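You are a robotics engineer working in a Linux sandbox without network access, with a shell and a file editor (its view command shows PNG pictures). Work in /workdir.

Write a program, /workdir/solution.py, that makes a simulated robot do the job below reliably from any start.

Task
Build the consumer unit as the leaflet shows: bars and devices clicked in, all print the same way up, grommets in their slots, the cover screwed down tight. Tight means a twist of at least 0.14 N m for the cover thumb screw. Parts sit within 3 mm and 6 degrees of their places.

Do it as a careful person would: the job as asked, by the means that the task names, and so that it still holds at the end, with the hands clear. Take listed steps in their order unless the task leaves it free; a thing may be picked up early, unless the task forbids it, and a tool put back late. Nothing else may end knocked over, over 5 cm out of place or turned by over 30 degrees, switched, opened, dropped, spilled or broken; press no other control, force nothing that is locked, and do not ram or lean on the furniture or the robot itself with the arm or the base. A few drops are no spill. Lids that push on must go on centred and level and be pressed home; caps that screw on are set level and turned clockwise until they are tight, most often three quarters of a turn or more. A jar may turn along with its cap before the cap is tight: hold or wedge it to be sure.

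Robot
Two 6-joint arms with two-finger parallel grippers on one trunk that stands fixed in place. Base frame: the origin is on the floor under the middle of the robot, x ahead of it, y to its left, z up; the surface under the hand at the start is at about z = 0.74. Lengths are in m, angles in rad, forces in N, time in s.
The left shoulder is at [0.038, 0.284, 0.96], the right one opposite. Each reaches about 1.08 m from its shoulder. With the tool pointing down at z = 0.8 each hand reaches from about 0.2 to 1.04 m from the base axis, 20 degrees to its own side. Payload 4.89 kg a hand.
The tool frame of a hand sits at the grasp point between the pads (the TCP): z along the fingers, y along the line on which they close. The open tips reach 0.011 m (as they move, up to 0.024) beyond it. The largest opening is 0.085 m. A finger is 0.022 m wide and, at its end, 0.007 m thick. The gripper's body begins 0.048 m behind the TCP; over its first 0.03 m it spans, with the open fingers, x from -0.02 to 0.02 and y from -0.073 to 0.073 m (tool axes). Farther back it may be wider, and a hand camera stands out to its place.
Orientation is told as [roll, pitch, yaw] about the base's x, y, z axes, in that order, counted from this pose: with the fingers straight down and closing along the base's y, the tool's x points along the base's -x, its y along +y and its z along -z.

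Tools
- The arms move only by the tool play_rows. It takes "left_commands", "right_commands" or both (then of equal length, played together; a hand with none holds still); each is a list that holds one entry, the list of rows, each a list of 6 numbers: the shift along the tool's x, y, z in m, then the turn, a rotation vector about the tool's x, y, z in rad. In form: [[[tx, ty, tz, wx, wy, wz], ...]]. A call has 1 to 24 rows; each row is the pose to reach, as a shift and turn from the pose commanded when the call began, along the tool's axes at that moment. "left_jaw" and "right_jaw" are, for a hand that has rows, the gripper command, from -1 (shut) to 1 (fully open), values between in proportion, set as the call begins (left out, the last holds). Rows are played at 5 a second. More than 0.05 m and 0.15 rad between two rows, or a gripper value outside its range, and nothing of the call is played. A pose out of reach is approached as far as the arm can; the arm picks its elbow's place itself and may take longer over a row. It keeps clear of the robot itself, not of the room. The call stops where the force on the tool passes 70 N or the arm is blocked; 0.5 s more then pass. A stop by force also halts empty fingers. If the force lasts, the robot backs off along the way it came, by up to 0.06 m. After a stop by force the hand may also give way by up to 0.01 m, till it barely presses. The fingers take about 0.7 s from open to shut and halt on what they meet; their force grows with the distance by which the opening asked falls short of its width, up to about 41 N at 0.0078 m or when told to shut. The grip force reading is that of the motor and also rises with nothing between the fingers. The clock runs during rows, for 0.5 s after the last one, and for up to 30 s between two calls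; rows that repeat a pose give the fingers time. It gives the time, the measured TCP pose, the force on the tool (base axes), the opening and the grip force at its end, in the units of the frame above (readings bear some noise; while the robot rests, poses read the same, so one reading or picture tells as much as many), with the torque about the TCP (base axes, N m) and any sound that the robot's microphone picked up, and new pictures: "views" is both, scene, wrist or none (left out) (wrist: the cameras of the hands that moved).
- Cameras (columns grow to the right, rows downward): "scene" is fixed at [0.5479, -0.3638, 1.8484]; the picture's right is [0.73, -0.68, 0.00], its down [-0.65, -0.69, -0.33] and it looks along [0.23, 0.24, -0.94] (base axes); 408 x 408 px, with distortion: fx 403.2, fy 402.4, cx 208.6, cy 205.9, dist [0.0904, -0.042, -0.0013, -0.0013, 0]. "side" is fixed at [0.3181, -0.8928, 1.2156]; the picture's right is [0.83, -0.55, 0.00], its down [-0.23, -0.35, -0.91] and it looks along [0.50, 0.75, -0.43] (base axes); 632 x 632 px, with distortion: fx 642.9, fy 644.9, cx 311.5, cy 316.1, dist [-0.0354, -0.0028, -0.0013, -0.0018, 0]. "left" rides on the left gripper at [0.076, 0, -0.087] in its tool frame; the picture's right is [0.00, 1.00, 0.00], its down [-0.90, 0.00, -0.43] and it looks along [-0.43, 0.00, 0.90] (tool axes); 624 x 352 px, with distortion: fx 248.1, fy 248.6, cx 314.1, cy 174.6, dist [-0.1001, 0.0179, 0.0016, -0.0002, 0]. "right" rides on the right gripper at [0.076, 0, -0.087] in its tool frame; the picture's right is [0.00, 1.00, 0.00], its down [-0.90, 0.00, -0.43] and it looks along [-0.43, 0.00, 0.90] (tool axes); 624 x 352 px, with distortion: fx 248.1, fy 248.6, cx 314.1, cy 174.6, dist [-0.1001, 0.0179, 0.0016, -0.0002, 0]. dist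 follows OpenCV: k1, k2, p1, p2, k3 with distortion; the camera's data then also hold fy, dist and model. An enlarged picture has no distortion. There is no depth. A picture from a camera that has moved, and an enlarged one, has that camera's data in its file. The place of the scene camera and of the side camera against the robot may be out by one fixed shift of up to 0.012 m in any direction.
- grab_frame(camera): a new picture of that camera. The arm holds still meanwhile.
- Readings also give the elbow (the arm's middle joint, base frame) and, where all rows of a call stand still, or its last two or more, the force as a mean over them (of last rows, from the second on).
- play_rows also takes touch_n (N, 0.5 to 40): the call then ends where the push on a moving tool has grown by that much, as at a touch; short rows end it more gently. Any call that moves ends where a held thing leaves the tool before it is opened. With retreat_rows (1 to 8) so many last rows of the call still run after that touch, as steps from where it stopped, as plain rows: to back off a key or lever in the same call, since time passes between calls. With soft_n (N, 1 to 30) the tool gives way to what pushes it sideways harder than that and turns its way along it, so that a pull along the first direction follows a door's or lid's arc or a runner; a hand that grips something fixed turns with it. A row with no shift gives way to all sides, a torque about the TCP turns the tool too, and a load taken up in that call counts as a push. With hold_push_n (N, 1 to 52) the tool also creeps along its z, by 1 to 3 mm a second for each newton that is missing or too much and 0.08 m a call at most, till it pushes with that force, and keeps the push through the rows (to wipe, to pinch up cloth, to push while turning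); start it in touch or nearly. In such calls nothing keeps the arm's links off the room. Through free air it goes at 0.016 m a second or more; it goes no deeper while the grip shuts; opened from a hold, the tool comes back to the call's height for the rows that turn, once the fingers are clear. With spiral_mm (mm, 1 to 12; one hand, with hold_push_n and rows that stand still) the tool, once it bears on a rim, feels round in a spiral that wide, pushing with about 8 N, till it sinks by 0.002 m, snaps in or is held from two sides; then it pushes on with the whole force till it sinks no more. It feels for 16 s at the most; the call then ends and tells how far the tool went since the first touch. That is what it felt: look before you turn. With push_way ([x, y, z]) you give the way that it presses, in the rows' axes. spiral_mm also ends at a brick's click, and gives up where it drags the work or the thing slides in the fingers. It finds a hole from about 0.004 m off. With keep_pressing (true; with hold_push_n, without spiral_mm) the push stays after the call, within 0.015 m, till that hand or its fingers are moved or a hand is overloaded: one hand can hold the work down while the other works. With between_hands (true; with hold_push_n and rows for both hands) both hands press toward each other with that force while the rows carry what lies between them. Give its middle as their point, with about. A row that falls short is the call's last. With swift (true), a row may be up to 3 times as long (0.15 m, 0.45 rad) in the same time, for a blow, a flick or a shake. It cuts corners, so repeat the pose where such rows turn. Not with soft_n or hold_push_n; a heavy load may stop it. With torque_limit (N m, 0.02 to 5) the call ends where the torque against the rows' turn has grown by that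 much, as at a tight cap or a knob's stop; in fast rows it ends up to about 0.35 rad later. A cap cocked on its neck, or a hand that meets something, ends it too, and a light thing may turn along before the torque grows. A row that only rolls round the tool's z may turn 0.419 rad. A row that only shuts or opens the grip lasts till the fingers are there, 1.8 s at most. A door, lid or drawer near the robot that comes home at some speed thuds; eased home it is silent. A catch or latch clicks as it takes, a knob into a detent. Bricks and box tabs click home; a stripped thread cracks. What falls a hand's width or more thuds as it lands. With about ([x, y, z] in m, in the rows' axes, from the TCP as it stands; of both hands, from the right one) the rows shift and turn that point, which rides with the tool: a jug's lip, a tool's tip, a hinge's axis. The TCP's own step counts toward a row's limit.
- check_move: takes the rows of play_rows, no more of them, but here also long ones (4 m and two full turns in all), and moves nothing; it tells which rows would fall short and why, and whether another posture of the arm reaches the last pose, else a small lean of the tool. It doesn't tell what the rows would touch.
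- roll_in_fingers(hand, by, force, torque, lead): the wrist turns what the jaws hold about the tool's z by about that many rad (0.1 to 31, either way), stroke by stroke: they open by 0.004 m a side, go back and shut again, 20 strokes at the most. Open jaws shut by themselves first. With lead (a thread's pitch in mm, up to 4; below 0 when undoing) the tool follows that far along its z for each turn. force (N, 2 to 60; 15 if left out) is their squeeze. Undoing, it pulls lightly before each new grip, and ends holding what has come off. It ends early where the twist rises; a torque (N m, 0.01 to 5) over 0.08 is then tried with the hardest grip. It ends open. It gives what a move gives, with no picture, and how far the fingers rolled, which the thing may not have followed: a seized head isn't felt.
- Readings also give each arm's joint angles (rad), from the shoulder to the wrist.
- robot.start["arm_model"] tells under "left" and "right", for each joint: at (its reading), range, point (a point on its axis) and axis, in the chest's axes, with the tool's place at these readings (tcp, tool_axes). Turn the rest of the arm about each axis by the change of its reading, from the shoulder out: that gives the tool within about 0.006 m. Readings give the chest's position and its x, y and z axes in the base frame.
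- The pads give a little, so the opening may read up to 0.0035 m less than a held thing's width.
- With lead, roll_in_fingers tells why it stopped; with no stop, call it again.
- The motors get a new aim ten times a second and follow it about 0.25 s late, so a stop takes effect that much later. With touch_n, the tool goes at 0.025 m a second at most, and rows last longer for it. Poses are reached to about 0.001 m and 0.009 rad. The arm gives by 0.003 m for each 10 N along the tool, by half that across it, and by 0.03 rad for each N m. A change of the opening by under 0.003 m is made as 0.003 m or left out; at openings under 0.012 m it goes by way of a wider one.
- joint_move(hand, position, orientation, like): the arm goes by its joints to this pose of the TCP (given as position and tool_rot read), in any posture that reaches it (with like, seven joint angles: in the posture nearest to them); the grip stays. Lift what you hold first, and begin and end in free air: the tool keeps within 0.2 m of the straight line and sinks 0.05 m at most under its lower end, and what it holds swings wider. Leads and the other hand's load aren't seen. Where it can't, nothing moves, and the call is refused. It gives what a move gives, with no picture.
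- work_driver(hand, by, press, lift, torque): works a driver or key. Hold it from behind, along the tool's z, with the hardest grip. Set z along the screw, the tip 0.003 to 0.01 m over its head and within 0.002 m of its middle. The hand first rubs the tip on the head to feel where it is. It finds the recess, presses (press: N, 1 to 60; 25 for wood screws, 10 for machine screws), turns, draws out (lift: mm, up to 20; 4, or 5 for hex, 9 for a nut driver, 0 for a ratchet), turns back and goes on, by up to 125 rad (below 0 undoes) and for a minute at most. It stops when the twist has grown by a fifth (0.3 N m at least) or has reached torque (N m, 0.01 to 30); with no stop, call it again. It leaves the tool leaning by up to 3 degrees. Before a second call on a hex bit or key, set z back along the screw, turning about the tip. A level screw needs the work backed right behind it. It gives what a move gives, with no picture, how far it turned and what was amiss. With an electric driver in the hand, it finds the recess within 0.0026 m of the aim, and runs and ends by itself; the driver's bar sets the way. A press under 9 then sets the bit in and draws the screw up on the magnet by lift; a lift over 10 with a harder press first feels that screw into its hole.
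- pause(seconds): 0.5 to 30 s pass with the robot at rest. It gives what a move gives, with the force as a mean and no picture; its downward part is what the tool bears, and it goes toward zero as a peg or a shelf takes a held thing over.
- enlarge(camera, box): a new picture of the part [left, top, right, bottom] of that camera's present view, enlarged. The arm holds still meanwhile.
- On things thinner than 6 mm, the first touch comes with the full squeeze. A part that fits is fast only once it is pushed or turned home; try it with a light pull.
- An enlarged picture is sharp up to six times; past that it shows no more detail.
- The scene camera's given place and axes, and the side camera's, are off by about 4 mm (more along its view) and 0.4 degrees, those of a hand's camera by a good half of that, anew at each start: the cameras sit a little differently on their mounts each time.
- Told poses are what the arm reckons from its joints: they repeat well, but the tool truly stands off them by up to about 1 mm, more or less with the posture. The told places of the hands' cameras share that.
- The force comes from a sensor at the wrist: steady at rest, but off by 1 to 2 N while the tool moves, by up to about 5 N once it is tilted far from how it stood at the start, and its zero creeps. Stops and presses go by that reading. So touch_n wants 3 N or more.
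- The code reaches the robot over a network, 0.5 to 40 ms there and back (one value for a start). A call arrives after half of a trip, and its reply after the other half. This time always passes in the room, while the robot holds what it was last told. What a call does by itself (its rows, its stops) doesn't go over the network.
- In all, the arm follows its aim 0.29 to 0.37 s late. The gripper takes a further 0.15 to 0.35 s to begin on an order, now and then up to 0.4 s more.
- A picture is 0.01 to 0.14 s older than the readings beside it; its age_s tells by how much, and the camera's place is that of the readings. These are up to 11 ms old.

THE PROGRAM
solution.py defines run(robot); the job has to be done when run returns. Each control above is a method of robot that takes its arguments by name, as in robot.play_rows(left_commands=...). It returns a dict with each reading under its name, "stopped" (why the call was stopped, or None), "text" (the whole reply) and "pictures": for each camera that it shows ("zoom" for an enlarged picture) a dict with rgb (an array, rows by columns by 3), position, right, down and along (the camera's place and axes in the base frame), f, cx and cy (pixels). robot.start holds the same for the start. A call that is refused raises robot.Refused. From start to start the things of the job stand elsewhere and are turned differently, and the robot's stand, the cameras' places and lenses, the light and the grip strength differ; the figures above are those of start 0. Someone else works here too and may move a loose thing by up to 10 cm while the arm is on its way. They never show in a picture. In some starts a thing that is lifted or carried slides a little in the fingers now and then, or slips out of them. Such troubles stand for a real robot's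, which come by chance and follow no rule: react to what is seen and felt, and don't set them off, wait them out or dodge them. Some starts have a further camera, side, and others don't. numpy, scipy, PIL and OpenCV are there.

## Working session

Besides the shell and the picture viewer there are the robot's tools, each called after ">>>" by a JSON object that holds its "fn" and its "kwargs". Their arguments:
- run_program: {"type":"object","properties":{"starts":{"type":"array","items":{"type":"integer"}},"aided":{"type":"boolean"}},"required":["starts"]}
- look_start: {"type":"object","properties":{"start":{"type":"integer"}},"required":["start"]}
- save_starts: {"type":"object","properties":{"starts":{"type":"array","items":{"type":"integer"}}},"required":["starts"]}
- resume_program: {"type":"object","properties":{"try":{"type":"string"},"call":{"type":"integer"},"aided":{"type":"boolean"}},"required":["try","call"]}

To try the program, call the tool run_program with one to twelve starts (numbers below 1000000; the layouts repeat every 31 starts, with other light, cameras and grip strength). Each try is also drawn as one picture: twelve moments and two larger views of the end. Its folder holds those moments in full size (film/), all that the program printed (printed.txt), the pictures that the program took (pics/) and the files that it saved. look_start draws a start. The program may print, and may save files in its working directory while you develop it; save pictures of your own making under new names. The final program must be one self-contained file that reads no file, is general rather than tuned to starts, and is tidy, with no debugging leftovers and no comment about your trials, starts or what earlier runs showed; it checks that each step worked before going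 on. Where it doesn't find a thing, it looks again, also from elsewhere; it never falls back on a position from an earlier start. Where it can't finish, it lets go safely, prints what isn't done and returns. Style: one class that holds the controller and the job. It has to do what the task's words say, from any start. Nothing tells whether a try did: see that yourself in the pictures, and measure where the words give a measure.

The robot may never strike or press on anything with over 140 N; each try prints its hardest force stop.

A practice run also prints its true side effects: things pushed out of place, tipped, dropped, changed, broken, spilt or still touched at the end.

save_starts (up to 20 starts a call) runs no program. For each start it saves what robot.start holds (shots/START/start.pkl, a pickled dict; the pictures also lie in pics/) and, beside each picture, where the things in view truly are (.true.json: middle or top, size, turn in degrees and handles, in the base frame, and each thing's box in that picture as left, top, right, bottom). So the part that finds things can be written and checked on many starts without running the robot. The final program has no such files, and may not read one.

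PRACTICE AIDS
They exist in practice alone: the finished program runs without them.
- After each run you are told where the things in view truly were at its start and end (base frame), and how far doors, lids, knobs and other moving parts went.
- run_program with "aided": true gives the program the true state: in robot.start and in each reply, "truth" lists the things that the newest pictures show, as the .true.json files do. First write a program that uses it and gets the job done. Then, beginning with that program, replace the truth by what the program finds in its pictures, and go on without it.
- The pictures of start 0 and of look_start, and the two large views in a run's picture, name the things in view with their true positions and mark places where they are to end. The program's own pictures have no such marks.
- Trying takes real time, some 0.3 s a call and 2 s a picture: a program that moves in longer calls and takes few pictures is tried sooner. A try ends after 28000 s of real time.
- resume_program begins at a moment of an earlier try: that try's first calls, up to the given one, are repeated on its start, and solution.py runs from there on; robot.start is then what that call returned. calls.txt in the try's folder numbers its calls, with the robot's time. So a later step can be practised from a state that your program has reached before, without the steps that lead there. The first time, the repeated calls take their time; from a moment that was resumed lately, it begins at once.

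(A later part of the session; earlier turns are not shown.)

```bash
cd /workdir && cat src/e_finding.py src/f_search.py
```

```text
# ---------------------------------------------------------------- finding things

LABELS = ("wood", "light", "shade", "white", "grey", "dark", "red", "yellow", "blue", "green")
CHROMA = [("red", 0.62, 0.04), ("yellow", 0.17, 0.55), ("yellow", 0.0, 0.3),
          ("blue", -0.18, -0.4), ("green", -0.33, 0.42)]
LIKES = {
    "wood": {"wood": 1, "light": 1, "shade": 0},
    "light": {"light": 1, "wood": -0.2, "yellow": 0.5},
    "white": {"white": 1, "grey": 0.5, "dark": -0.5, "shade": -0.5},
    "grey": {"white": 0.5, "grey": 1, "dark": 0.3, "shade": -0.5},
    "dark": {"grey": 0.3, "dark": 1, "shade": 0},
    "knurled": {"dark": 1, "grey": 0.8, "white": 0, "shade": 0.2},
    "neutral": {"white": 1, "grey": 1, "dark": 1, "shade": 0},
    "pale": {"white": 1, "grey": 1, "dark": 0.3, "shade": -0.3},
    "brass": {"yellow": 1, "light": 0.5, "shade": 0.5, "wood": 0, "red": 0.3, "dark": 0.3, "grey": 0, "white": 0},
    "yellow": {"yellow": 1, "white": 0, "light": -0.3, "dark": -0.5, "shade": -0.5},
    **{tone: {tone: 1, "dark": -0.5, "shade": -0.5, "white": -0.5} for tone in ("red", "blue", "green")}}
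LIKENESS = np.array([[LIKES[tone].get(label, -1) for label in LABELS] for tone in TONES], np.float32)
CELL, CORNER, CELLS = 0.003, np.array([0.42, -0.84]), (300, 560)
ON_TABLE = (np.eye(3), np.array([0.01, 0.01, 1e-5, 1e-4, 1e-4, 0.2]))
ANY_WAY = (np.eye(3), np.array([0.006, 0.006, 0.006, 0.15, 0.15, 0.15]))


def colour_labels(image, usual_wood):
    """The colour of each pixel as an index into LABELS, judged against the table's wood; and the wood's brightness."""
    red, green, blue = np.moveaxis(image, 2, 0)
    chroma = np.dstack([red - green, green - blue]) / (image.max(axis=2, keepdims=True) + 8)
    value, wood_chroma = image.mean(axis=2), np.array([0.22, 0.21])
    woody = (np.linalg.norm(chroma - wood_chroma, axis=2) < 0.09) & (value > 60)
    if woody.mean() > 0.15:
        wood_chroma, usual_wood = np.median(chroma[woody], axis=0), np.median(value[woody])
    names, *centres = zip(("wood", *wood_chroma), ("grey", *0.15 * wood_chroma), *CHROMA)
    nearest = np.argmin([((chroma - centre) ** 2).sum(axis=2) for centre in zip(*centres)], axis=0)
    wood, neutral = (nearest == 0).astype(np.float32), nearest == 1
    light = value * cv2.blur(wood, (81, 81)) > 1.12 * cv2.blur(value * wood, (81, 81))
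    value /= usual_wood
    labels = np.array([LABELS.index(name) for name in names], np.uint8)[nearest]
    for name, where in (("light", (wood > 0) & light), ("shade", (wood > 0) & (value < 0.4)),
                        ("white", neutral & (value > 1.5)), ("dark", neutral & (value < 0.72) | (value < 0.12))):
        labels[where] = LABELS.index(name)
    return labels, usual_wood


def free_pixels(view, things):
    """1 where neither the hand nor one of the things shows."""
    mask = np.ones(view.labels.shape, np.uint8)
    for model, frame in view.blinds + things:
        for s in model.solids:
            pixels, depth = project(view, carried(frame, s.points))
            if (depth > 0.005).sum() > 2:
                cv2.fillConvexPoly(mask, cv2.convexHull(pixels[depth > 0.005].round().astype(np.int32)), 0)
    return cv2.erode(mask, np.ones((5, 5))).astype(np.float32)


def grid_warp(view, height):
    """The mapping from the cells of the table's grid, at this height, to the pixels of a view."""
    lens = np.array([[view.focal, 0, view.centre[0]], [0, view.focal, view.centre[1]], [0, 0, 1]])
    return lens @ inverse(view.pose)[:3] @ [[CELL, 0, CORNER[0]], [0, CELL, CORNER[1]], [0, 0, height], [0, 0, 1]]


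def tone_map(views, masks, tone, height):
    """Over the grid of the table: how well the views agree that there is this tone at this height."""
    total = np.zeros(CELLS[::-1] + (2,), np.float32)
    for view, mask in zip(views, masks):
        warp = grid_warp(view, height)
        ahead = np.add.outer(warp[2, 1] * np.arange(CELLS[1]), warp[2, 0] * np.arange(CELLS[0]) + warp[2, 2]) > 0
        total += ahead[..., None] * cv2.warpPerspective(np.dstack([LIKENESS[tone][view.labels] * mask, mask]), warp,
                                                        CELLS, flags=cv2.INTER_LINEAR | cv2.WARP_INVERSE_MAP)
    return (total[..., 0] - 0.2) / (total[..., 1] + 0.3)


def cell_steps(offsets):
    """Level offsets as steps of the index into the flattened grid."""
    return np.round(offsets[..., :2] / CELL).astype(int) @ [1, CELLS[0]]


def bench_map(views):
    """The cells that belong to the table top, judged from the wood along its front."""
    wood = tone_map(views, [free_pixels(view, []) for view in views], TONES.index("wood"), TABLE) > 0.3
    wood = cv2.morphologyEx(wood.astype(np.uint8), cv2.MORPH_OPEN, np.ones((7, 7)))
    front = np.argmax(wood.sum(axis=0) > 0.4 * wood.sum(axis=0).max())
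    rows = np.flatnonzero(wood[:, front:front + 50].any(axis=1))
    bench = np.zeros_like(wood)
    bench[rows[0]:rows[-1] + 1, front:-30] = 1
    return bench


def bare_map(views, things, bench):
    """The cells, well within the table top, on which the views show nothing but wood or known things."""
    strange = tone_map(views, [free_pixels(view, things) for view in views], TONES.index("wood"), TABLE + 8 * MM)
    strange = cv2.morphologyEx((strange < -0.7).astype(np.uint8), cv2.MORPH_OPEN, np.ones((2, 2)))
    return (cv2.erode(bench, np.ones((21, 21))) > 0) & (cv2.dilate(strange, np.ones((7, 7))) == 0)


def template(model, rest):
    """Points on a resting part with their tones, the commonest tone, and points just outside its rim."""
    rng = np.random.default_rng(0)
    points, tones = carried(rest, model.faces.points), model.faces.tones
    upward, low = model.faces.normals @ rest[2, :3], points[:, 2] < TABLE + 0.09
    top = low & (upward > 0.3)
    top[top] = ~hidden(points[top] + 0.3 * MM * UP, 100 * UP, [(model, rest)])
    used = top | low & (np.abs(upward) < 0.3) & (points[:, 2] > TABLE + 0.02) & (rng.random(len(points)) < 0.3)
    names, counts = np.unique(tones[used], return_counts=True)
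    shares = np.sqrt(counts) / np.sqrt(counts).sum()
    chosen = np.concatenate([rng.choice(np.flatnonzero(used & (tones == name)), int(70 * share) + 1)
                             for name, share in zip(names, shares)])
    rim = rng.choice(points[top], 3000) + 6 * MM * unit(rng.normal(size=(3000, 3)) * [1, 1, 0])
    rim = rim[KDTree(points[top, :2]).query(rim[:, :2])[0] > 4.5 * MM]
    rim = rim[~hidden(rim * [1, 1, 0], 100 * UP, [(model, rest)])][:40]
    return points[chosen], tones[chosen], names[counts.argmax()], rim


def proposals(kind, views, things, bench):
    """Poses in which a part of this kind may rest on the table, with their scores, the likeliest first."""
    bench = cv2.dilate(bench, np.ones((5, 5)))
    masks = [free_pixels(view, things) * cv2.warpPerspective(bench, grid_warp(view, TABLE), view.labels.shape[::-1])
             for view in views]
    layer = lru_cache(maxsize=None)(lambda tone, level: tone_map(views, masks, tone, TABLE + 5 * MM * level))
    model, found = kind.model, []
    stride, tried, yaw_step = (4, 6000, 5) if model.radius > 0.1 else (1, 3000, 10)
    for rest, doubt in [(rest, 0.0) for rest in kind.rests] + [(rest, 0.12) for rest in kind.odd_rests]:
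        rest = shifted(rest, -carried(rest, model.faces.points.mean(axis=0)) * [1, 1, 0])
        points, tones, main, rim = template(model, rest)
        levels, rim_levels = (np.round((each[:, 2] - TABLE) / (5 * MM)) for each in (points, rim))

        def match(places, yaws):
            cells, turns = cell_steps(places - CORNER)[:, None], turn("z", yaws[:, None])
            top = sum(layer(tone, level).take(cells + cell_steps(turns @ point), mode="clip")
                      for point, tone, level in zip(points, tones, levels))
            beside = sum(layer(main, level).take(cells + cell_steps(turns @ point), mode="clip").clip(-0.5)
                         for point, level in zip(rim, rim_levels))
            return top / len(points) - 0.5 * beside / len(rim)

        span = int(1.6 * np.linalg.norm(points[:, :2], axis=1).mean() / CELL) | 1
        rough = np.mean([layer(main, level) for level in levels[tones == main]], axis=0)
        rough = cv2.blur(rough, (span, span)) - cv2.blur(rough, (4 * span + 1, 4 * span + 1))
        rough += 2 * (rough - cv2.dilate(rough, np.ones((span, span))))
        rough = np.where(bench > 0, rough, -9)[::stride, ::stride]
        likely = np.unravel_index(np.argsort(-rough, axis=None)[:tried], rough.shape)
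        places, yaws = CORNER + CELL * stride * np.stack(likely[::-1], axis=1), np.arange(0, 360, yaw_step)
        scores = match(places, yaws)
        for rank in range(2 * kind.count + (8 if model.radius < 0.02 and not doubt else 2)):
            where, which = np.unravel_index(scores.argmax(), scores.shape)
            scores[np.linalg.norm(places - places[where], axis=1) < 0.8 * model.radius + 4 * MM * rank] = -9
            near = places[where] + CELL * np.array(list(product(range(-2 * stride, 2 * stride + 1), repeat=2)))
            near_yaws = yaws[which] + yaw_step * np.linspace(-1, 1, 9)
            fine = match(near, near_yaws)
            where, which = np.unravel_index(fine.argmax(), fine.shape)
            found.append((fine.max() - doubt, doubt, pose((*near[where], 0), turn("z", near_yaws[which])) @ rest))
    return sorted(found, key=score_of, reverse=True)


def colour_support(model, frame, views, things):
    """How well the colours in the views agree with the model's visible faces, from -1 to 1."""
    faces, total, weight = model.faces, 0.0, 3.0
    points, normals = carried(frame, faces.points), faces.normals @ frame[:3, :3].T
    for view in views:
        eye = view.pose[:3, 3]
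        pixels, depth = project(view, points)
        facing = (unit(eye - points) * normals).sum(axis=1)
        seen = in_frame(view, pixels, depth, 1) & (facing > 0.2)
        seen[seen] = ~hidden(points[seen], eye, [(model, frame)] + view.blinds + things)
        labels = view.labels[tuple(pixels[seen].round().astype(int).T[::-1])]
        total += facing[seen] @ LIKENESS[faces.tones[seen], labels]
        weight += facing[seen].sum()
    return total / weight


def belief(model, frame, views, things):
    """How well colours and edges bear a pose out: about 0.7 if it is right, under 0.45 if it is wrong."""
    return 0.35 * colour_support(model, frame, views, things) + 0.65 * edge_support(model, frame, views, things)[0]


def showing(views, model, frame):
    """The views in which some of a model lies."""
    points = carried(frame, model.edges[::10, :3])
    return [view for view in views if in_frame(view, *project(view, points), 4).mean() > 0.2]


def overlap(model, frame, things):
    """The share of a model's surface that lies within other things."""
    points = carried(frame, model.faces.points[::4] - 1.5 * MM * model.faces.normals[::4])
    centre = carried(frame, model.centre)
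    return sum(inside(other, carried(inverse(place), points)).any(axis=1).mean() for other, place in things
               if np.linalg.norm(carried(place, other.centre) - centre) < other.radius + model.radius)


def settle(kind, frame, views, things, freedom=ON_TABLE, jumps=(), trust=0.02):
    """Fit a pose, also from a jump aside and the other way round. Returns the best belief and its pose.

    The pose as given has a head start over the others, by the trust in it.
    """
    model, views = kind.model, showing(views, kind.model, frame)
    pivot = pose(carried(frame, model.faces.points.mean(axis=0)))
    starts = [frame] + [shifted(frame, jump * MM * side * axis) for jump in jumps for side in (-1, 1)
                        for axis in frame[:3, :2].T]
    if abs(frame[2, 2]) < 0.5 and freedom is ON_TABLE:
        starts += [pivot @ pose(rotation=turn("z", yaw)) @ inverse(pivot) @ frame for yaw in kind.mistaken]
    ways = [fit(model, start, views, things, freedom, (6, 4, 3, 2, 1.2)) for start in starts]
    ways += [way @ HALF_TURN for way in ways if kind.handed]
    return max(((belief(model, way, views, things) - trust * (way is not ways[0]), way) for way in ways), key=score_of)


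def find(kind, count, views, things, bench):
    """The poses of up to count resting parts of one kind, apart from the known things."""
    fitted, found = [], []
    listed, large = proposals(kind, views, things, bench), kind.model.radius > 0.1
    for score, doubt, frame in listed[:6 * kind.count + 2]:
        if score > min(0.4, listed[0][0] - 0.3) and sum(score > 0.68 for score, _ in fitted) < 3 * count:
            score, frame = settle(kind, frame, views, things, jumps=[12] if large and kind.handed else [])
            fitted.append((score - doubt, frame))
    for score, frame in sorted(fitted, key=score_of, reverse=True):
        others = things + [(kind.model, place) for place in found]
        if score > (0.3 if large else 0.48) and len(found) < count and overlap(kind.model, frame, others) < 0.03:
            if kind is KINDS["leaflet"] or edge_support(kind.model, frame, views, others)[1] > 1500 * kind.model.radius:
                found.append(frame)
    if 0 < len(found) < count:
        found += find(kind, count - len(found), views, things + [(kind.model, place) for place in found], bench)
    return found
# ---------------------------------------------------------------- finding a fallen part in any pose

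SQUARE_TURNS = Rotation.create_group("O").as_matrix()
BEARINGS = unit(np.array([point for point in product(range(-3, 4), repeat=3) if np.abs(point).max() == 3]))
EDGE_WAYS = 8
SIFTING = ((4000, 5), (4000, 4), (3000, 3), (2000, 3), (1000, 2), (500, 2), (200, 1), (100, 1), (40, 1), (12, 0))


@lru_cache(maxsize=None)
def aspects(name):
    """How a part shows from each bearing: points and directions on its outline, points and tones on its faces."""
    model, rows = KINDS[name].model, []

    def drawn(weights):
        return np.searchsorted(weights.cumsum(), (np.arange(36) + 0.5) / 36 * weights.sum())

    for eye in model.centre + (0.2 + model.radius) * BEARINGS:
        edges, faces, itself = model.edges, model.faces, [(model, np.eye(4))]
        rays = unit(eye - edges[:, :3])
        outline = (rays * edges[:, 6:9]).sum(axis=1) * (rays * edges[:, 9:12]).sum(axis=1) < 0
        sidelong = np.linalg.norm(np.cross(rays, edges[:, 3:6]), axis=1)
        edges = edges[drawn(outline * sidelong * ~hidden(edges[:, :3], eye, itself))]
        facing = (unit(eye - faces.points) * faces.normals).sum(axis=1).clip(0)
        seen = drawn(facing * ~hidden(faces.points, eye, itself))
        points = np.vstack([edges[:, :3], faces.points[seen]]) - model.centre
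        rows.append((points.T, edges[:, 3:6].T, faces.tones[seen]))
    points, directions, tones = map(np.array, zip(*rows))
    return points.astype(np.float32), directions.astype(np.float32), tones


def clues(view, things):
    """What a view shows that the known things do not explain, at half its size: colours, and edges by direction."""
    image, labels = view.image[::2, ::2], view.labels[::2, ::2]
    pixels = 2 * np.dstack(np.meshgrid(*map(np.arange, labels.shape[::-1]))).reshape(-1, 2)
    rays = unit(np.c_[pixels - view.centre, np.full(len(pixels), view.focal)])
    distances, tones = cast(view.pose[:3, 3], rays @ view.pose[:3, :3].T, things + view.blinds)
    distances = np.minimum(distances, (view.pose[2, 3] - TABLE) / (-rays @ view.pose[2, :3]).clip(0.01))
    depth, tones = (distances * rays[:, 2]).reshape(labels.shape).astype(np.float32), tones.reshape(labels.shape)
    known = (cv2.morphologyEx(tones.astype(np.uint8), cv2.MORPH_GRADIENT, np.ones((3, 3))) > 0) \
        | (np.abs(cv2.Laplacian(depth, -1)) > 0.7 * MM)
    free = 1 - cv2.dilate(known.astype(np.float32), np.ones((3, 3)))
    across, down = (cv2.Sobel(image, -1, *order) / 4 for order in ((1, 0), (0, 1)))
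    slopes = np.array([np.linalg.norm(down * np.cos(angle) - across * np.sin(angle), axis=2)
                       for angle in np.arange(EDGE_WAYS) * np.pi / EDGE_WAYS])
    slopes = (slopes - 2 * np.roll(slopes, EDGE_WAYS // 2, axis=0)).clip(0)
    edges = free * np.tanh(slopes / (12 + 0.2 * image.mean(axis=2)))
    depth[[0, -1]] = depth[:, [0, -1]] = 0
    return Record(view=view, depth=depth, edges=edges.astype(np.float32),
                  colours=(LIKENESS[:, labels] - LIKENESS[tones, labels]) / 2)


def clue_scores(name, turns, places, clue, blur):
    """How well each of many poses (turn, place of the middle) of a part explains the clues of one view."""
    points, directions, tones = aspects(name)
    view, (height, width), count = clue.view, clue.depth.shape, tones.shape[1]
    kernel = np.ones((2 * blur + 1,) * 2)
    edges = np.array([cv2.GaussianBlur(cv2.dilate(each, kernel), (0, 0), 0.5 + 0.7 * blur) for each in clue.edges])
    edges -= 0.7 * np.array([cv2.blur(each, (41, 41)) for each in edges])
    turns = (view.pose[:3, :3].T @ turns).astype(np.float32)
    places = carried(inverse(view.pose), places).astype(np.float32)
    bearing = (-(places[:, None] @ turns)[:, 0] @ BEARINGS.T.astype(np.float32)).argmax(axis=1)
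    x, y, z = (turns @ points[bearing] + places[..., None]).swapaxes(0, 1)
    x, y = x / z.clip(0.01), y / z.clip(0.01)
    cells = ((y * view.focal + view.centre[1] + 1) / 2).astype(int).clip(0, height - 1) * width \
        + ((x * view.focal + view.centre[0] + 1) / 2).astype(int).clip(0, width - 1)
    shows = z < clue.depth.take(cells) + 3 * MM
    dx, dy, dz = (turns @ directions[bearing]).swapaxes(0, 1)
    angles = np.arctan2(dy - y[:, :count] * dz, dx - x[:, :count] * dz)
    ways = np.rint(angles * EDGE_WAYS / np.pi).astype(int) % EDGE_WAYS
    on_edges = edges.take(ways * clue.depth.size + cells[:, :count])
    on_faces = clue.colours.take(tones[bearing] * clue.depth.size + cells[:, count:])
    return (shows * np.hstack([on_edges, 0.6 * on_faces])).mean(axis=1)


def search(name, around, width, views, things):
    """Look for a part in any pose about a place. Returns the best belief and its pose.

    Many guesses are dropped onto the known things; the best of them are varied and sifted, round after round.
    """
    kind, rng, land = KINDS[name], np.random.default_rng(), terrain(things)[..., 0]
    model, evidence = kind.model, [clues(view, things) for view in views]
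    skin = rng.choice(model.edges[:, :3], 40) - model.centre

    def wobble(count, angle):
        return Rotation.from_rotvec(rng.normal(size=(count, 3)) * rng.uniform(0, angle, (count, 1))).as_matrix()

    def dropped(spots):
        count = len(spots)
        turns = wobble(count, 0.5) @ turn("z", rng.uniform(0, 360, (count, 1))) @ rng.choice(SQUARE_TURNS, count)
        points = skin @ turns.transpose(0, 2, 1) + spots[:, None] * [1, 1, 0]
        heights = np.sort(under(land, MM, points) - points[..., 2], axis=1)
        return turns, np.c_[spots[:, :2], heights[np.arange(count), -1 - rng.integers(0, 5, count)]]

    def rated(axes, place):
        score, frame = settle(kind, pose(place - axes @ model.centre, axes), views, things, ANY_WAY)
        return score - 2 * overlap(model, frame, things), frame

    turns, places = dropped(around + width * rng.normal(size=(40000, 3)))
    for keep, blur in SIFTING:
        order = np.argsort(-sum(clue_scores(name, turns, places, clue, blur) for clue in evidence))
        axes = np.hstack([turns[order, :, 2], turns[order, :, 1] * (len(kind.twins) < 3)])
        niches = np.rint(np.hstack([places[order] / (8 * MM), 2 * axes]))
        best = order[np.sort(np.unique(niches, axis=0, return_index=True)[1])[:keep]]
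        turns, places = turns[best], places[best]
        if blur:
            parents = (keep * rng.random(6000 + 5 * keep) ** 2).astype(int) % len(best)
            flips = np.where(rng.random((len(parents), 1, 1)) < 0.15, rng.choice(SQUARE_TURNS, len(parents)), np.eye(3))
            fresh = dropped(places[parents[:3 * keep]] + 8 * MM * rng.normal(size=(3 * keep, 3)))
            wobbles = wobble(len(parents), 3 * MM * blur / max(model.radius, 0.03))
            turns = np.vstack([turns, fresh[0], wobbles @ turns[parents] @ flips])
            places = np.vstack([places, fresh[1], places[parents] + blur * MM * rng.normal(size=(len(parents), 3))])
    fitted = [rated(axes, place) for axes, place in zip(turns, places)]
    for varied in wobble(24, 0.2):
        frame = max(fitted, key=score_of)[1]
        fitted.append(rated(varied @ frame[:3, :3], carried(frame, model.centre) + 2 * MM * rng.normal(size=3)))
    return max(fitted, key=score_of)
```

```bash
cd /workdir && cat src/g_planning.py
```

```text
# ---------------------------------------------------------------- planning

MARGINS = ((1, 1.2), (2, 2), (4, 3), (6, 5))
CROWDING = np.array([np.inf, 3.0, 0.7, 0.0])
LIFT = 0.095
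EXTRA_MOVE = 4.0
HUB = np.array([0.7, 0.0])
SHARES = np.linspace(0, 1, 80)
BOW = np.sin(np.pi * SHARES).clip(0) ** 0.7
SWING_STRIDE, CARRY_STRIDE = 0.043, 0.025
PAD = np.array(list(product(range(-10, 11, 2), [0], range(-29, 0, 2)))) * MM
HAND_CORNERS = np.array([(91, 0, -81), (102, 0, -104), (-56, 0, -85)]) * MM
LEANS = np.array([turn("z", yaw) @ POINT_DOWN @ turn("y", lean) for yaw in range(0, 360, 45) for lean in (0, 15, 30, 45)])
JOINT_BALL = 0.066 * unit(np.array([way for way in product(range(-2, 3), range(-2, 3), (-2, -1, 0)) if any(way)]))


def terrain(things):
    """The height of the things over the table in cells of a millimetre, once for each of the margins."""
    heights, maps = np.full(3 * np.array(CELLS[::-1]), TABLE, np.float32), []
    solids = [carried(frame, s.points) for model, frame in things for s in model.solids]
    for points in sorted(solids, key=lambda points: points[:, 2].max()):
        cells = np.rint((points[:, :2] - CORNER) / MM).astype(np.int32)
        cv2.fillConvexPoly(heights, cv2.convexHull(cells), float(points[:, 2].max()))
    for wider, above in MARGINS:
        heights = cv2.dilate(heights, cv2.getStructuringElement(cv2.MORPH_ELLIPSE, (2 * wider + 1,) * 2))
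        maps.append(heights + above * MM)
    return np.dstack(maps)


def under(grid, cell, points):
    """The values of a map of the table under these points."""
    cells = np.rint((points[..., :2] - CORNER) / cell).astype(int).clip(0, np.array(grid.shape[1::-1]) - 1)
    return grid[cells[..., 1], cells[..., 0]]


def margins_kept(land, points):
    """For each set of points, how many of the margins it keeps from the terrain."""
    return (points[..., 2:] > under(land, MM, points)).all(axis=1).sum(axis=1)


def spread(frames, points):
    """The same points in each of a stack of frames."""
    return points @ frames[:, :3, :3].transpose(0, 2, 1) + frames[:, None, :3, 3]


def arm_skin(hand, joints, width):
    """For each posture: points on the finger pads, and points on the rest of the hand and on the arm."""
    tools, places = arm_chain(hand, joints)
    pads, rest = hand_skin(round(width / MM))
    balls = (places[:, :, None] + JOINT_BALL).reshape(len(joints), -1, 3)
    return spread(tools, pads), np.hstack([spread(tools, rest), balls])


def clearance(hand, joints, width, land):
    """How many margins the finger pads keep in each posture; the rest of the hand and the arm need one more."""
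    pads, rest = arm_skin(hand, joints, width)
    return np.minimum(margins_kept(land, pads), margins_kept(land, rest) - 1).clip(0)


@lru_cache(maxsize=None)
def grip_table(name):
    """The grips that hold a kind of part: tool poses on it, widths, how weak each is and how unfit for seating."""
    model, rows = KINDS[name].model, []
    for tip, axes, width in KINDS[name].pinches:
        tool = pose(tip - axes[:, 2] * tip_reach(width), axes)
        sides = [carried(pose(tip, axes), PAD + [0, side * (width / 2 - 0.7 * MM), 0]) for side in (-1, 1)]
        touch = inside(model, sides[0]).any(axis=1) & inside(model, sides[1]).any(axis=1)
        if touch.sum() < (3 if name == "screw" else 8):
            continue
        if not inside(model, carried(tool, np.vstack(hand_skin(round(width / MM) + 4, 2)))).any():
            patch = carried(pose(tip, axes), PAD[touch].mean(axis=0))
            rows.append((tool, width, min((30 / touch.sum()) ** 1.5, 9), (np.linalg.norm(patch[:2]) / 0.008) ** 2))
    return Record(**dict(zip(("tools", "widths", "weakness", "unfit"), map(np.array, zip(*rows)))))


def posture_costs(hand, tools, widths, land, shunned):
    """The cost of each tool pose: infinite if it is out of reach, cannot be lifted or runs into the terrain."""
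    joints, reached = arm_joints(hand, tools)
    reached &= arm_joints(hand, tools + (pose(LIFT * UP) - np.eye(4)))[1]
    wrist = WRIST_LINK * np.sin(joints @ [0, 1, 1, -1, 0, 0]) - TOOL_LENGTH * tools[:, 2, 2] - 0.069
    tips = tip_reach(widths) * tools[:, 2, 2] - 0.0122 * np.abs(tools[:, 2, 0])
    reached &= tools[:, 2, 3] + np.min([wrist, tips, *HAND_CORNERS @ tools[:, 2, :3].T], axis=0) > TABLE
    lean = np.arccos(-tools[:, 2, 2].clip(-1, 1)) / np.radians(45)
    costs = np.where(reached, lean ** 2 + 2 * lean ** 4 * (tools[:, 2, 0] < 0) + 0.3 / joints[:, 2].clip(0.1), np.inf)
    failures = sum(((tools[:, :3, :3] * tool[:3, :3]).sum(axis=(1, 2)) > 2.9)
                   & (np.linalg.norm(tools[:, :3, 3] - tool[:3, 3], axis=1) < 0.03) for tool in shunned)
    costs += np.where(failures < 3, 6 * failures, np.inf)
    for width in np.unique(widths[reached]) if land is not None else ():
        chosen = reached & (widths == width)
        costs[chosen] += CROWDING[clearance(hand, joints[chosen], width, land)]
    return costs


def grip_costs(part, frames, land=None, wanted=True, slant=0.25):
    """For each frame of the part, hand and grip: the cost, and which twin of the frame gives it.

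    The line on which the fingers close may rise by the slant at most.
    """
    grips, turned = grip_table(part.name), np.array(frames)[:, None] @ part.kind.twins
    upward = np.einsum("ftk,gkj->ftgj", turned[..., 2, :3], grips.tools[:, :3, 1:3])
    f, t, g = np.nonzero((np.abs(upward[..., 0]) < slant) & (upward[..., 1] < -0.2) & wanted)
    costs = np.full((len(HANDS),) + upward.shape[:3], np.inf)
    for index, hand in enumerate(HANDS):
        costs[index, f, t, g] = posture_costs(hand, turned[f, t] @ grips.tools[g], grips.widths[g], land, part.shunned)
    return costs.min(axis=2).swapaxes(0, 1), costs.argmin(axis=2).swapaxes(0, 1)


def poke(tips, checks):
    """The best hand and tool pose for shut fingers, from some poses of their tips, or None.

    Each check is a shift and a terrain that the hand has to be clear of after it.
    """
    tools = np.array(tips) @ pose((0, 0, -tip_reach(0.0)))
    costs = np.array([sum(posture_costs(hand, tools + (pose(shift) - np.eye(4)), np.zeros(len(tools)), land, [])
                          for shift, land in checks) for hand in HANDS])
    h, t = np.unravel_index(costs.argmin(), costs.shape)
    return (HANDS[h], tools[t]) if costs.min() < np.inf else None


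def poke_on(part, spot, land, step=0):
    """A poke that sets the fingers' lowest edge on a spot of a part, so that they can go on by a step."""
    tips = [pose(spot - 0.011 * np.sign(axes[2, 0].round(3)) * axes[:, 0], axes)
            for axes in level(part.frame)[:3, :3] @ LEANS]
    return poke(tips, [(6 * MM * UP + share * step, land) for share in (0, 1)])


def poke_behind(part, step, before, after):
    """A poke that sets the fingers low behind a part, so that a step pushes it; the terrain with and without it."""
    points = carried(part.frame, part.kind.model.faces.points)
    way = turn("z", np.degrees(np.arctan2(step[1], step[0])))
    local = points @ way
    back = np.array([local[:, 0].min(), local[:, 1].mean(), local[:, 2].min() + 4 * MM])
    tips = [pose(way @ (back + [-apart, aside, 0.011 * abs(axes[2, 0])]), axes)
            for axes in way @ LEANS for apart in (0.012, 0.02) for aside in (-5 * MM, 0, 5 * MM)]
    return poke(tips, [(0 * step, before), (step / 2, after), (step, after)])


def ways_out(part, land, bench):
    """Level steps that take a part away from what stands around it, to where it can be gripped; the best first."""
    steps = np.array([turn("z", yaw) @ [length, 0, 0] for yaw in range(0, 360, 15) for length in (0.025, 0.05, 0.08)])
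    points = carried(part.frame, part.kind.model.faces.points[::5])
    swept = points + steps[:, None, None] * np.linspace(0.125, 1, 8)[:, None, None]
    blocked = (under(land[..., 0], MM, swept) > swept[..., 2] + 3 * MM).mean(axis=(1, 2))
    crowded = cv2.GaussianBlur(land[::3, ::3, 0] - TABLE + 0.5 * (bench == 0), (0, 0), 12)
    ends = points.mean(axis=0) + steps
    grips = grip_costs(part, [shifted(part.frame, step) for step in steps], land)[0].min(axis=(1, 2))
    return steps[np.argsort(0.5 * blocked + under(crowded, CELL, ends) + 0.005 * grips.clip(0, 10)
                            + 0.05 * np.linalg.norm(ends[:, :2] - HUB, axis=1))]


def table_stops(part, land, bare):
    """Poses on free spots of the table in which a part may be set down between two moves."""
    kind = part.kind
    rests = kind.rests + [rest for rest in kind.odd_rests if rest[2, :3] @ part.frame[2, :3] > 0.8]
    free = (land[::3, ::3, 0] < TABLE + 2 * MM) & bare
    room = CELL * cv2.distanceTransform(free.astype(np.uint8), cv2.DIST_L2, 3)
    places = CORNER + CELL * np.dstack(np.meshgrid(*map(np.arange, CELLS)))
    near = np.min([np.linalg.norm(places - arm_base(hand)[:2], axis=2) for hand in HANDS], axis=0) < 0.89
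    worth = np.minimum(room, kind.model.radius + 0.04) - 0.15 * np.linalg.norm(places - HUB, axis=2)
    worth[~near | (room < 0.02)] = -np.inf
    frames = []
    for _ in range(16):
        spot = places.reshape(-1, 2)[worth.argmax()]
        worth[np.linalg.norm(places - spot, axis=2) < 0.06] = -np.inf
        frames += [pose((*spot, 0), turn("z", yaw)) @ shifted(rest, -carried(rest, kind.model.centre) * [1, 1, 0])
                   for rest in rests for yaw in range(0, 360, 20)]
    frames = np.array(frames)
    return frames[under(room, CELL, spread(frames, kind.model.faces.points[::5])).min(axis=1) > 8 * MM]


def plan(part, goals, land, stops):
    """The first move of the cheapest way that brings a part to one of its goals (frame, cost), or None.

    A move keeps one grip. stops() gives the poses in which the part may be set down and taken anew;
    without goals, the part is just to be moved to one of these.
    """
    grips, askew = grip_table(part.name), np.abs(part.frame[2, :3]).max() < 0.99
    (start,), (start_twins,) = grip_costs(part, [part.frame], land, slant=0.85 if askew else 0.25)
    start += grips.weakness
    best, end = Record(cost=np.inf), np.zeros_like(start)

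    def better(frame, costs, twins, rest, final):
        h, g = np.unravel_index((start + costs).argmin(), start.shape)
        move = Record(part=part, hand=HANDS[h], grip=grips.tools[g], width=grips.widths[g], final=final, goal=frame,
                      start=part.frame @ part.kind.twins[start_twins[h, g]], twin=part.kind.twins[twins[h, g]],
                      cost=(start + costs).min() + rest)
        return move if move.cost < best.cost else best

    if goals:
        ends, end_twins = grip_costs(part, [frame for frame, _ in goals], land)
        ends = 1.5 * ends + grips.weakness + grips.unfit + np.array([cost for _, cost in goals])[:, None, None]
        for (frame, _), costs, twins in zip(goals, ends, end_twins):
            best = better(frame, costs, twins, 0, True)
        end = ends.min(axis=0) + grips.weakness
    frames = stops() if start.min() + end.min() + EXTRA_MOVE < best.cost else ()
    if len(frames):
        bounds = grip_costs(part, frames)[0]
        onward = (bounds + end).min(axis=(1, 2))
        end = np.minimum(end, (bounds + onward[:, None, None]).min(axis=0) + grips.weakness + 2 * EXTRA_MOVE)
        least = (bounds + start).min(axis=(1, 2)) + (bounds + end).min(axis=(1, 2)) + EXTRA_MOVE
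        for index in np.argsort(least)[:400]:
            if least[index] >= best.cost - 0.5:
                break
            wanted = np.minimum(start, end).min(axis=0) < best.cost - EXTRA_MOVE
            (costs,), (twins,) = grip_costs(part, frames[index:index + 1], land, wanted)
            best = better(frames[index], costs, twins, (costs + end).min() + EXTRA_MOVE, False)
    return best if best.cost < np.inf else None


def viewpoint(hand, eye, target, present):
    """The tool pose, nearest to the present one, from which the camera looks at a target from about this place."""
    for pull in np.arange(0, 0.3, 0.03):
        place = eye - pull * unit((eye - arm_base(hand)) * [1, 1, 0])
        aimed = Rotation.align_vectors([target - place], [-UP])[0].as_matrix()
        axes = [aimed @ turn("z", roll) @ POINT_DOWN @ turn("y", 12) for roll in range(0, 360, 15)]
        tools = np.array([pose(place - each @ CAMERA[:3, 3], each) for each in axes])
        joints, reached = arm_joints(hand, tools)
        if reached.any():
            break
    return tools[np.where(reached, np.abs(joints - arm_joints(hand, present)[0]).sum(axis=1), np.inf).argmin()]


def swung(hand, start, end):
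    """The postures on the way from one tool pose to another if all joints turn evenly."""
    first, last = arm_joints(hand, start)[0], arm_joints(hand, end)[0]
    return first + np.outer(SHARES, last - first)


def progress(tools):
    """How far it is along a path to each of its poses; a turn counts as a shift of 0.3 m to the radian."""
    turns = Rotation.from_matrix(tools[1:, :3, :3] @ tools[:-1, :3, :3].transpose(0, 2, 1)).magnitude()
    return np.r_[0, np.cumsum(np.maximum(np.linalg.norm(np.diff(tools[:, :3, 3], axis=0), axis=1), 0.3 * turns) + 1e-9)]


def in_rows(hand, joints, stride):
    """The tool poses along a path of postures, a stride apart."""
    way = progress(arm_chain(hand, joints)[0])
    steps = np.linspace(0, way[-1], int(way[-1] / stride) + 2)
    return list(arm_chain(hand, np.stack([np.interp(steps, way, angles) for angles in joints.T], axis=1))[0])


def swing_route(hand, start, end, width, land):
    """Tool poses, a row apart, that take an empty hand from one pose to another, in an arch over the terrain."""
    def arched(arch):
        return swung(hand, start, end) - np.outer(arch * BOW, [0, 1, 0, 1, 0, 0])

    def cost(arch):
        return 3 * arch + CROWDING[clearance(hand, arched(arch), width, land + 8 * MM)].clip(0, 100).sum()

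    return in_rows(hand, arched(min((0, 0.06, 0.12, 0.2, 0.3, 0.45), key=cost)), SWING_STRIDE)[1:]


def carry_route(hand, start, end, width, load, land, bench):
    """Tool poses, a row apart, that take a load (points in the tool's frame) from over one pose to over another.

    The load stays just clear of the terrain and, where it can, over bare table and far from the edge.
    """
    ground = cv2.dilate(land[..., -1], np.ones((17, 17))) + 8 * MM + 0.04 * np.ptp(load, axis=0).max()
    crowded = cv2.blur((land[::3, ::3, 0] > TABLE + 0.004).astype(np.float32), (25, 25))
    inland, even = CELL * cv2.distanceTransform(bench, cv2.DIST_L2, 3), arm_chain(hand, swung(hand, start, end))[0]
    straight, ways = start[:3, 3] + np.outer(SHARES, (end - start)[:3, 3]), []
    bulges = product((-0.16, -0.08, 0, 0.06, 0.12), (-0.08, 0, 0.08), [0])
    for places in [even[:, :3, 3]] + [straight + np.outer(BOW, bulge) for bulge in bulges]:
        tools = even.copy()
        tools[:, :3, 3] = places
        points = np.hstack([spread(tools, load), *arm_skin(hand, arm_joints(hand, tools)[0], width)])
        lifts = (under(ground, MM, points) - points[..., 2]).max(axis=1)
        lifts[[0, -1]] = lifts[[0, -1]].clip(0)
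        way = progress(tools)
        tools[:, 2, 3] = (places[:, 2] + lifts - 0.8 * (np.abs(way - way[:, None]) - 0.015).clip(0)).max(axis=1)
        joints, reached = arm_joints(hand, tools)
        falls = spread(tools, load)[..., 2].min(axis=1) - TABLE
        risks = 0.1 + 3 * falls + under(crowded, CELL, places) \
            + 10 * np.exp(-under(inland, CELL, places) / (0.015 + 0.45 * falls))
        faults = (~reached).sum() + (np.abs(np.diff(joints, axis=0)) > 0.3).sum() \
            + (clearance(hand, joints, width, land) < 3).sum()
        ways.append((np.diff(progress(tools)) @ risks[1:] + 2 * faults, joints))
    return in_rows(hand, min(ways, key=score_of)[1], CARRY_STRIDE)
```

```bash
cd /workdir && sed -n 1,340p src/h_job.py
```

```text
# ---------------------------------------------------------------- the job

SURVEY = {"left": [(0.66, 0.56), (0.66, 0.3), (0.66, 0.05), (0.86, 0.05), (0.86, 0.3), (0.86, 0.54), (0.98, 0.4)],
          "right": [(0.65, -0.45), (0.65, -0.2), (0.84, -0.05), (0.84, -0.27), (0.84, -0.48),
                    (0.98, -0.44), (0.98, -0.22)]}
PARK = {hand: pose((0.42, SIDE[hand] * 0.55, 1.03), POINT_DOWN) for hand in HANDS}
WIDE_BOX = [104, 0, 524, 236]
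FIXTURES = ("leaflet", "case", "stand")
IN_FINGERS = np.array([2 * MM, 0.7 * MM, 2 * MM, 0.01, 0.05, 0.01])
NEAR_CAMERA = (np.eye(3), np.array([6 * MM, 6 * MM, 1.5 * MM, 0.004, 0.004, 0.05]))
IN_HOLE = (np.eye(3), np.array([0.3 * MM, 0.3 * MM, 4 * MM, 0.01, 0.01, 0.01]))
LEAD_INS = {"cover": 0.04, "grommet": 0.033, "screw": 0.016}
NUDGES = ((0, 0), (0, 0), (1, 0), (-1, 0), (0, 1), (0, -1), (2, 0), (-2, 0), (0, 2), (0, -2))
GROMMET_DROP, THREAD_LENGTH = 0.013, 0.005
GROMMET_FLIP = pose((0, 0, 0.028), turn("y", 180))
PITCH, TIGHT = 0.8, 0.2
UPRIGHT_REACH = 0.897


def nearest_hand(place):
    return min(HANDS, key=lambda hand: np.linalg.norm((place - arm_base(hand))[:2]))


def middle(part):
    return carried(part.frame, part.kind.model.centre)


def within_case(frame, points, spare=0.0):
    """Whether any of the points lies within the outline that the case has in this pose."""
    halves = KINDS["case"].model.corners[-1, :2] + spare
    return (np.abs(carried(inverse(frame), points)[..., :2]) < halves).all(axis=-1).any()


def upright(hand, place):
    """The pose of a hand that points straight down at a place, with its wrist in the middle of its range."""
    away = place - arm_base(hand)
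    return pose(place, turn("z", np.degrees(np.arctan2(away[1], away[0]))) @ POINT_DOWN)


class Assembler:
    """Drives both arms, keeps track of every part, and works through the leaflet.

    A step that does not go as expected raises RuntimeError; the job then looks again and tries anew.
    """

    def __init__(self, robot):
        self.robot = robot
        self.lenses = {hand: robot.start["pictures"][hand] for hand in HANDS}
        self.mounts = {hand: np.eye(4) for hand in HANDS}
        self.wood = dict.fromkeys(HANDS, 110.0)
        self.parts, self.lost, self.shunned, self.seated = [], [], [], frozenset()
        self.bench, self.bare, self.held, self.surveys = None, None, None, 0
        self.snapped, self.rechecked, self.unsure = False, False, True
        self.read(robot.start)

    # ------------------------------------------------------------ moving

    def read(self, reply):
        self.tools = {hand: pose(reply[hand + "_position"],
                                 Rotation.from_euler("xyz", reply[hand + "_tool_rot"]).as_matrix() @ POINT_DOWN)
                      for hand in HANDS}
        self.widths = {hand: reply[hand + "_width"] for hand in HANDS}
        heard = str(reply.get("heard"))
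        self.snapped = "snap" in heard or self.snapped and "pop" not in heard
        if self.held:
            hand, part = self.held.hand, self.held.part
            part.frame = self.tools[hand] @ inverse(self.held.grip)
            if abs(self.widths[hand] - self.held.width) > 2.5 * MM or "left the tool" in str(reply["stopped"]):
                raise RuntimeError(f"the {part.name} slipped in the fingers")
        return reply

    def follow(self, hand, path, opening=None, **limits):
        """Play tool poses, one to a row. Returns why the arm stopped early, or None."""
        aim = self.tools[hand]
        if opening is not None:
            limits[hand + "_jaw"] = float(np.clip(2 * opening / OPEN - 1, -1, 1))
        for first in range(0, len(path), 24):
            rows = [step_of(inverse(aim) @ tool).tolist() for tool in path[first:first + 24]]
            stopped = self.read(self.robot.play_rows(**{hand + "_commands": [rows]}, **limits))["stopped"]
            if stopped:
                return stopped
            aim = path[first + len(rows) - 1]
        return None

    def line(self, hand, target, stride=0.04, **limits):
        """Move straight to a pose."""
        step = step_of(inverse(self.tools[hand]) @ target)
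        count = int(max(np.linalg.norm(step[:3]) / stride, np.linalg.norm(step[3:]) / 0.12)) + 1
        path = [self.tools[hand] @ pose_of(step * (row + 1) / count) for row in range(count)]
        return self.follow(hand, path + [target], **limits)

    def align(self, hand, target, **limits):
        """Move straight over a pose, at the present height."""
        self.line(hand, pose((*target[:2, 3], self.tools[hand][2, 3]), target[:3, :3]), **limits)

    def feel(self, hand, target, stride=0.005):
        """Move straight to a pose, but only as far as a touch. Returns the distance that is left."""
        for _ in range(3):
            before = self.tools[hand]
            if not self.line(hand, target, stride, touch_n=4) or gap(before, self.tools[hand])[0] < 1.5 * MM:
                break
        return gap(self.tools[hand], target)[0]

    def set_jaws(self, hand, opening):
        self.follow(hand, [self.tools[hand]], opening)

    def push_down(self, hand, force, step=0, **limits):
        """Bear down with a force, in one place or along a level step."""
        tool = self.tools[hand]
        path = [shifted(tool, share * step) for share in np.linspace(0, 1, 5 + int(np.linalg.norm(step) / (4 * MM)))]
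        return self.follow(hand, path, hold_push_n=force, push_way=(tool[:3, :3].T @ -UP).tolist(), **limits)

    def rise(self, hand):
        """Go straight up, if the hand is down among the things on the table."""
        if self.tools[hand][2, 3] < TABLE + LIFT + 0.025:
            self.line(hand, shifted(self.tools[hand], LIFT * UP), 0.02)

    def travel(self, hand, target, opening=None):
        """Swing one hand through free air to a pose, with the other one out of the way."""
        for other in HANDS:
            if other != hand and gap(self.tools[other], PARK[other])[0] > 0.05:
                self.swing(other, PARK[other])
        self.swing(hand, target, opening)

    def swing(self, hand, target, opening=None):
        path = swing_route(hand, self.tools[hand], target, self.widths[hand], terrain(self.others()))
        self.run_route(hand, path, opening)

    def carry(self, target):
        """Lift the held part and take the tool to a pose, or as near over it as the things there allow."""
        hand, part = self.held.hand, self.held.part
        model, land = part.kind.model, terrain(self.others(part))
        load = carried(inverse(self.held.grip), np.vstack([model.edges[::2, :3], model.faces.points[::4]]))
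        path = carry_route(hand, self.tools[hand], target, self.widths[hand], load, land, self.bench)
        self.line(hand, path[0], 0.02)
        self.run_route(hand, path[1:])

    def run_route(self, hand, path, opening=None):
        stopped = self.follow(hand, path + path[-1:], opening)
        distance, angle = gap(self.tools[hand], path[-1])
        if stopped or distance > 0.015 or angle > 0.1:
            raise RuntimeError(f"the {hand} arm did not get through: {stopped or 'it fell short'}")

    # ------------------------------------------------------------ seeing

    def named(self, name):
        return [part for part in self.parts if part.name == name]

    def found(self, name):
        """The parts of this name, of which there has to be one."""
        if not self.named(name):
            raise RuntimeError(f"the {name} is not found")
        return self.named(name)

    @property
    def case(self):
        return self.found("case")[0]

    def others(self, left_out=None):
        return outlines([part for part in self.parts if part is not left_out])

    def missing(self, name):
        return KINDS[name].count - len(self.named(name)) - sum(SEATS[index][0] == name for index in self.seated)

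    def measured(self):
        """The things whose models are true enough to measure by."""
        return [part for part in self.parts if part.name != "leaflet"]

    def kind_of(self, name):
        return unit_kind(self.seated) if name == "case" else KINDS[name]

    def add(self, name, frame):
        self.parts.append(Record(name=name, kind=self.kind_of(name), frame=frame, shunned=self.shunned, hunts=0))

    def forget(self, part):
        self.parts = [other for other in self.parts if other is not part]

    def look(self, hand, points=None):
        """An undistorted picture from a hand's camera, enlarged on these points."""
        box, lens = WIDE_BOX, self.lenses[hand]
        if points is not None:
            camera = Record(pose=self.tools[hand] @ CAMERA, focal=lens["f"], centre=(lens["cx"], lens["cy"]))
            pixels, size = project(camera, points)[0], np.array(lens["rgb"].shape[1::-1])
            low = np.clip(pixels.min(axis=0) - 30, 0, size - 100)
            box = np.r_[low, np.clip(pixels.max(axis=0) + 30, low + 100, size)].astype(int).tolist()
        picture = self.robot.enlarge(camera=hand, box=box)["pictures"]["zoom"]
        axes = Rotation.from_matrix(np.column_stack([picture[key] for key in ("right", "down", "along")])).as_matrix()
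        told, image = pose(picture["position"], axes), cv2.GaussianBlur(picture["rgb"].astype(np.float32), (0, 0), 0.7)
        labels, wood = colour_labels(image, self.wood[hand])
        return Record(hand=hand, image=image, labels=labels, wood=wood, told=told, pose=told @ self.mounts[hand],
                      focal=picture["f"], centre=np.array([picture["cx"], picture["cy"]]),
                      blinds=[(hand_outline(round(self.widths[hand] / MM)), told @ inverse(CAMERA))])

    def look_from(self, hand, eye, target):
        self.travel(hand, viewpoint(hand, eye, target, self.tools[hand]), OPEN)
        return self.look(hand)

    def survey(self):
        """Look over the whole table, each time from other places; keep what is still there and find the rest."""
        views, aside = [], turn("z", 140 * self.surveys) @ [-0.06 if self.surveys else -0.02, 0, 0]
        for hand in HANDS:
            views += [self.look_from(hand, np.array([*spot, TABLE + 0.37]) + aside, np.array([*spot, TABLE]))
                      for spot in SURVEY[hand]]
            self.wood[hand] = np.median([view.wood for view in views if view.hand == hand])
        fresh, self.surveys = self.bench is None, self.surveys + 1
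        if fresh:
            self.bench = bench_map(views)
        for part in [part for part in self.measured() if self.confirm(part, views) < 0.6]:
            self.forget(part)
            self.lost.append(part)
        for name in filter(self.missing, KINDS):
            for frame in find(self.kind_of(name), self.missing(name), views, self.others(), self.bench):
                self.add(name, frame)
            if fresh and name == "leaflet":
                self.bench[terrain(self.others())[::3, ::3, -1] > TABLE + 0.01] = 0
            if fresh and name in ("isolator", "blank", "screw"):
                calibrate(self.measured(), views, self.mounts, (4, 3, 2, 1.5, 1))
                for part in self.parts if name != "screw" else ():
                    self.confirm(part, views)
        self.lost = [part for part in self.lost if part.name not in FIXTURES and not self.hunt(part, views)]
        self.bare = bare_map(views, self.others(), self.bench)

    def hunt(self, lost, views):
        """Look closely for a part that is not found for sure: where it was last seen, or in the case. True if found."""
        name, doubtful = lost.name, None
        if not self.missing(name):
            score, doubtful = min(((self.confirm(part, views), part) for part in self.named(name)), key=score_of)
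            propped, frame = settle(doubtful.kind, doubtful.frame, views, self.others(doubtful), ANY_WAY)
            if score > 0.6 - 0.08 * (name == "screw") and propped < score + 0.1:
                return True
            doubtful.frame = frame if propped > score + 0.1 else doubtful.frame
            self.forget(doubtful)
        lost.hunts += 1
        around = np.array([*middle(lost if lost.hunts % 3 or doubtful else self.case)[:2], TABLE + 0.02])
        eyes = [around + turn("z", 90 * side + 35 * self.surveys) @ [0.09, 0, 0.22 + lost.kind.model.radius]
                for side in range(4)]
        views = [self.look_from(nearest_hand(around), eye, around) for eye in eyes]
        found = [settle(doubtful.kind, doubtful.frame, views, self.others())] if doubtful else []
        for width in (0.04, 0.08, 0.14):
            found.append(search(name, around, width, views, self.others()))
            score, frame = max(found, key=score_of)
            if score > 0.62:
                break
        if score > 0.48 or doubtful:
            self.add(name, frame if score > 0.48 else doubtful.frame)
        return not self.missing(name) or score > 0.48

    def confirm(self, part, views, trust=0.02):
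        """Fit a resting part's pose anew. Returns how well the pictures bear it out."""
        score, frame = settle(part.kind, part.frame, views, self.others(part), trust=trust)
        if score > 0.42:
            part.frame = frame
        return score

    def measure_case(self, view):
        """The pose of the case as this picture shows it, with its height as the camera has it."""
        case = self.case
        model, things = case.kind.model, self.others(case)
        fitted = []
        for jump in ((0, 0), (7, 0), (-7, 0), (0, 7), (0, -7)):
            frame = fit(model, shifted(case.frame, case.frame[:3, :2] @ jump * MM), [view], things, NEAR_CAMERA)
            support, count = edge_support(model, frame, [view], things)
            fitted.append((support if count > 30 else 0.6, frame))
            if fitted[0][0] >= 0.6:
                break
        support, frame = max(fitted, key=score_of)
        if support < 0.5:
            raise RuntimeError("the case is not where it was")
        case.frame = level(frame)
        return frame

    def measure_held(self, view):
        """Fit how the part sits in the fingers; it may have slid down, or prove to be the other way round."""
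        part, tool = self.held.part, self.tools[self.held.hand]
        model, things = part.kind.model, self.others(part)
        frames = [fit(model, shifted(part.frame, -slide * UP), [view], things, (tool[:3, :3], IN_FINGERS))
                  for slide in (0, 5 * MM)]
        frames += [frame @ HALF_TURN for frame in frames if part.kind.handed]
        best = np.argmax([belief(model, frame, [view], things) - 0.04 * index for index, frame in enumerate(frames)])
        part.frame, self.held.grip = frames[best], inverse(frames[best]) @ tool
        if best > 1:
            raise RuntimeError(f"the {part.name} is the other way round")

    # ------------------------------------------------------------ handling

    def grasp(self, move):
        """Shut the fingers on a part as planned. False if it lies otherwise than was thought."""
        hand, part = move.hand, move.part
        twin, planned = inverse(part.frame) @ move.start, move.start @ move.grip
        self.travel(hand, shifted(planned, LIFT * UP), move.width + PLAY)
        corners = carried(part.frame, part.kind.model.corners)
        for height in (np.clip(corners[:, 2].max() + 0.035 - planned[2, 3], 0.02, LIFT), 0.0):
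            if self.confirm(part, [self.look(hand, corners)], 0.02 if height else 0.3) < 0.42:
                self.shunned.append(planned)
                raise RuntimeError(f"the {part.name} is not where it was")
            distance, angle = gap(part.frame @ twin, move.start)
            if distance > 5 * MM or angle > 0.15:
                self.shunned.append(planned)
                self.rise(hand)
                return False
            target = shifted(part.frame @ twin @ move.grip, height * UP)
            self.align(hand, target)
            if self.feel(hand, target) > 2.5 * MM:
                self.shunned.append(planned)
                raise RuntimeError(f"the fingers met something on their way to the {part.name}")
        self.set_jaws(hand, 0.0)
        if abs(self.widths[hand] - move.width) > 2 * MM:
            self.shunned.append(planned)
            raise RuntimeError(f"the fingers did not get hold of the {part.name}")
        return True

    def release(self, hand):
        self.held = None
        self.set_jaws(hand, self.widths[hand] + PLAY)
        self.line(hand, shifted(self.tools[hand], LIFT * UP), 0.015)

    def set_down(self, frame):
        """Put the held part on the table."""
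        hand, part = self.held.hand, self.held.part
        self.carry(frame @ self.held.grip)
        self.measure_held(self.look(hand, carried(part.frame, part.kind.model.corners)))
        target = frame @ self.held.grip
        self.align(hand, target)
        if self.feel(hand, shifted(target, 5 * MM * UP)) < 2.5 * MM:
            self.feel(hand, shifted(target, -1.5 * MM * UP), 2 * MM)
        self.release(hand)
        part.frame = frame

    def aim(self, seat):
        """Measure the held part and its seat in one picture. Returns the tool pose that brings them together."""
        hand, part, case = self.held.hand, self.held.part, self.case
        around = carried(case.frame @ seat, np.array(list(product((-0.05, 0.05), (-0.05, 0.05), (0, 0.03)))))
        view = self.look(hand, np.vstack([carried(part.frame, part.kind.model.corners), around]))
        self.measure_held(view)
        frame = self.measure_case(view)
        return pose((frame @ seat)[:3, 3], (case.frame @ seat)[:3, :3]) @ self.held.grip

    def lower_into(self, seat):
        """Bring the held part over its seat and lower it till it rests in it."""
        hand, part, case = self.held.hand, self.held.part, self.case
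```

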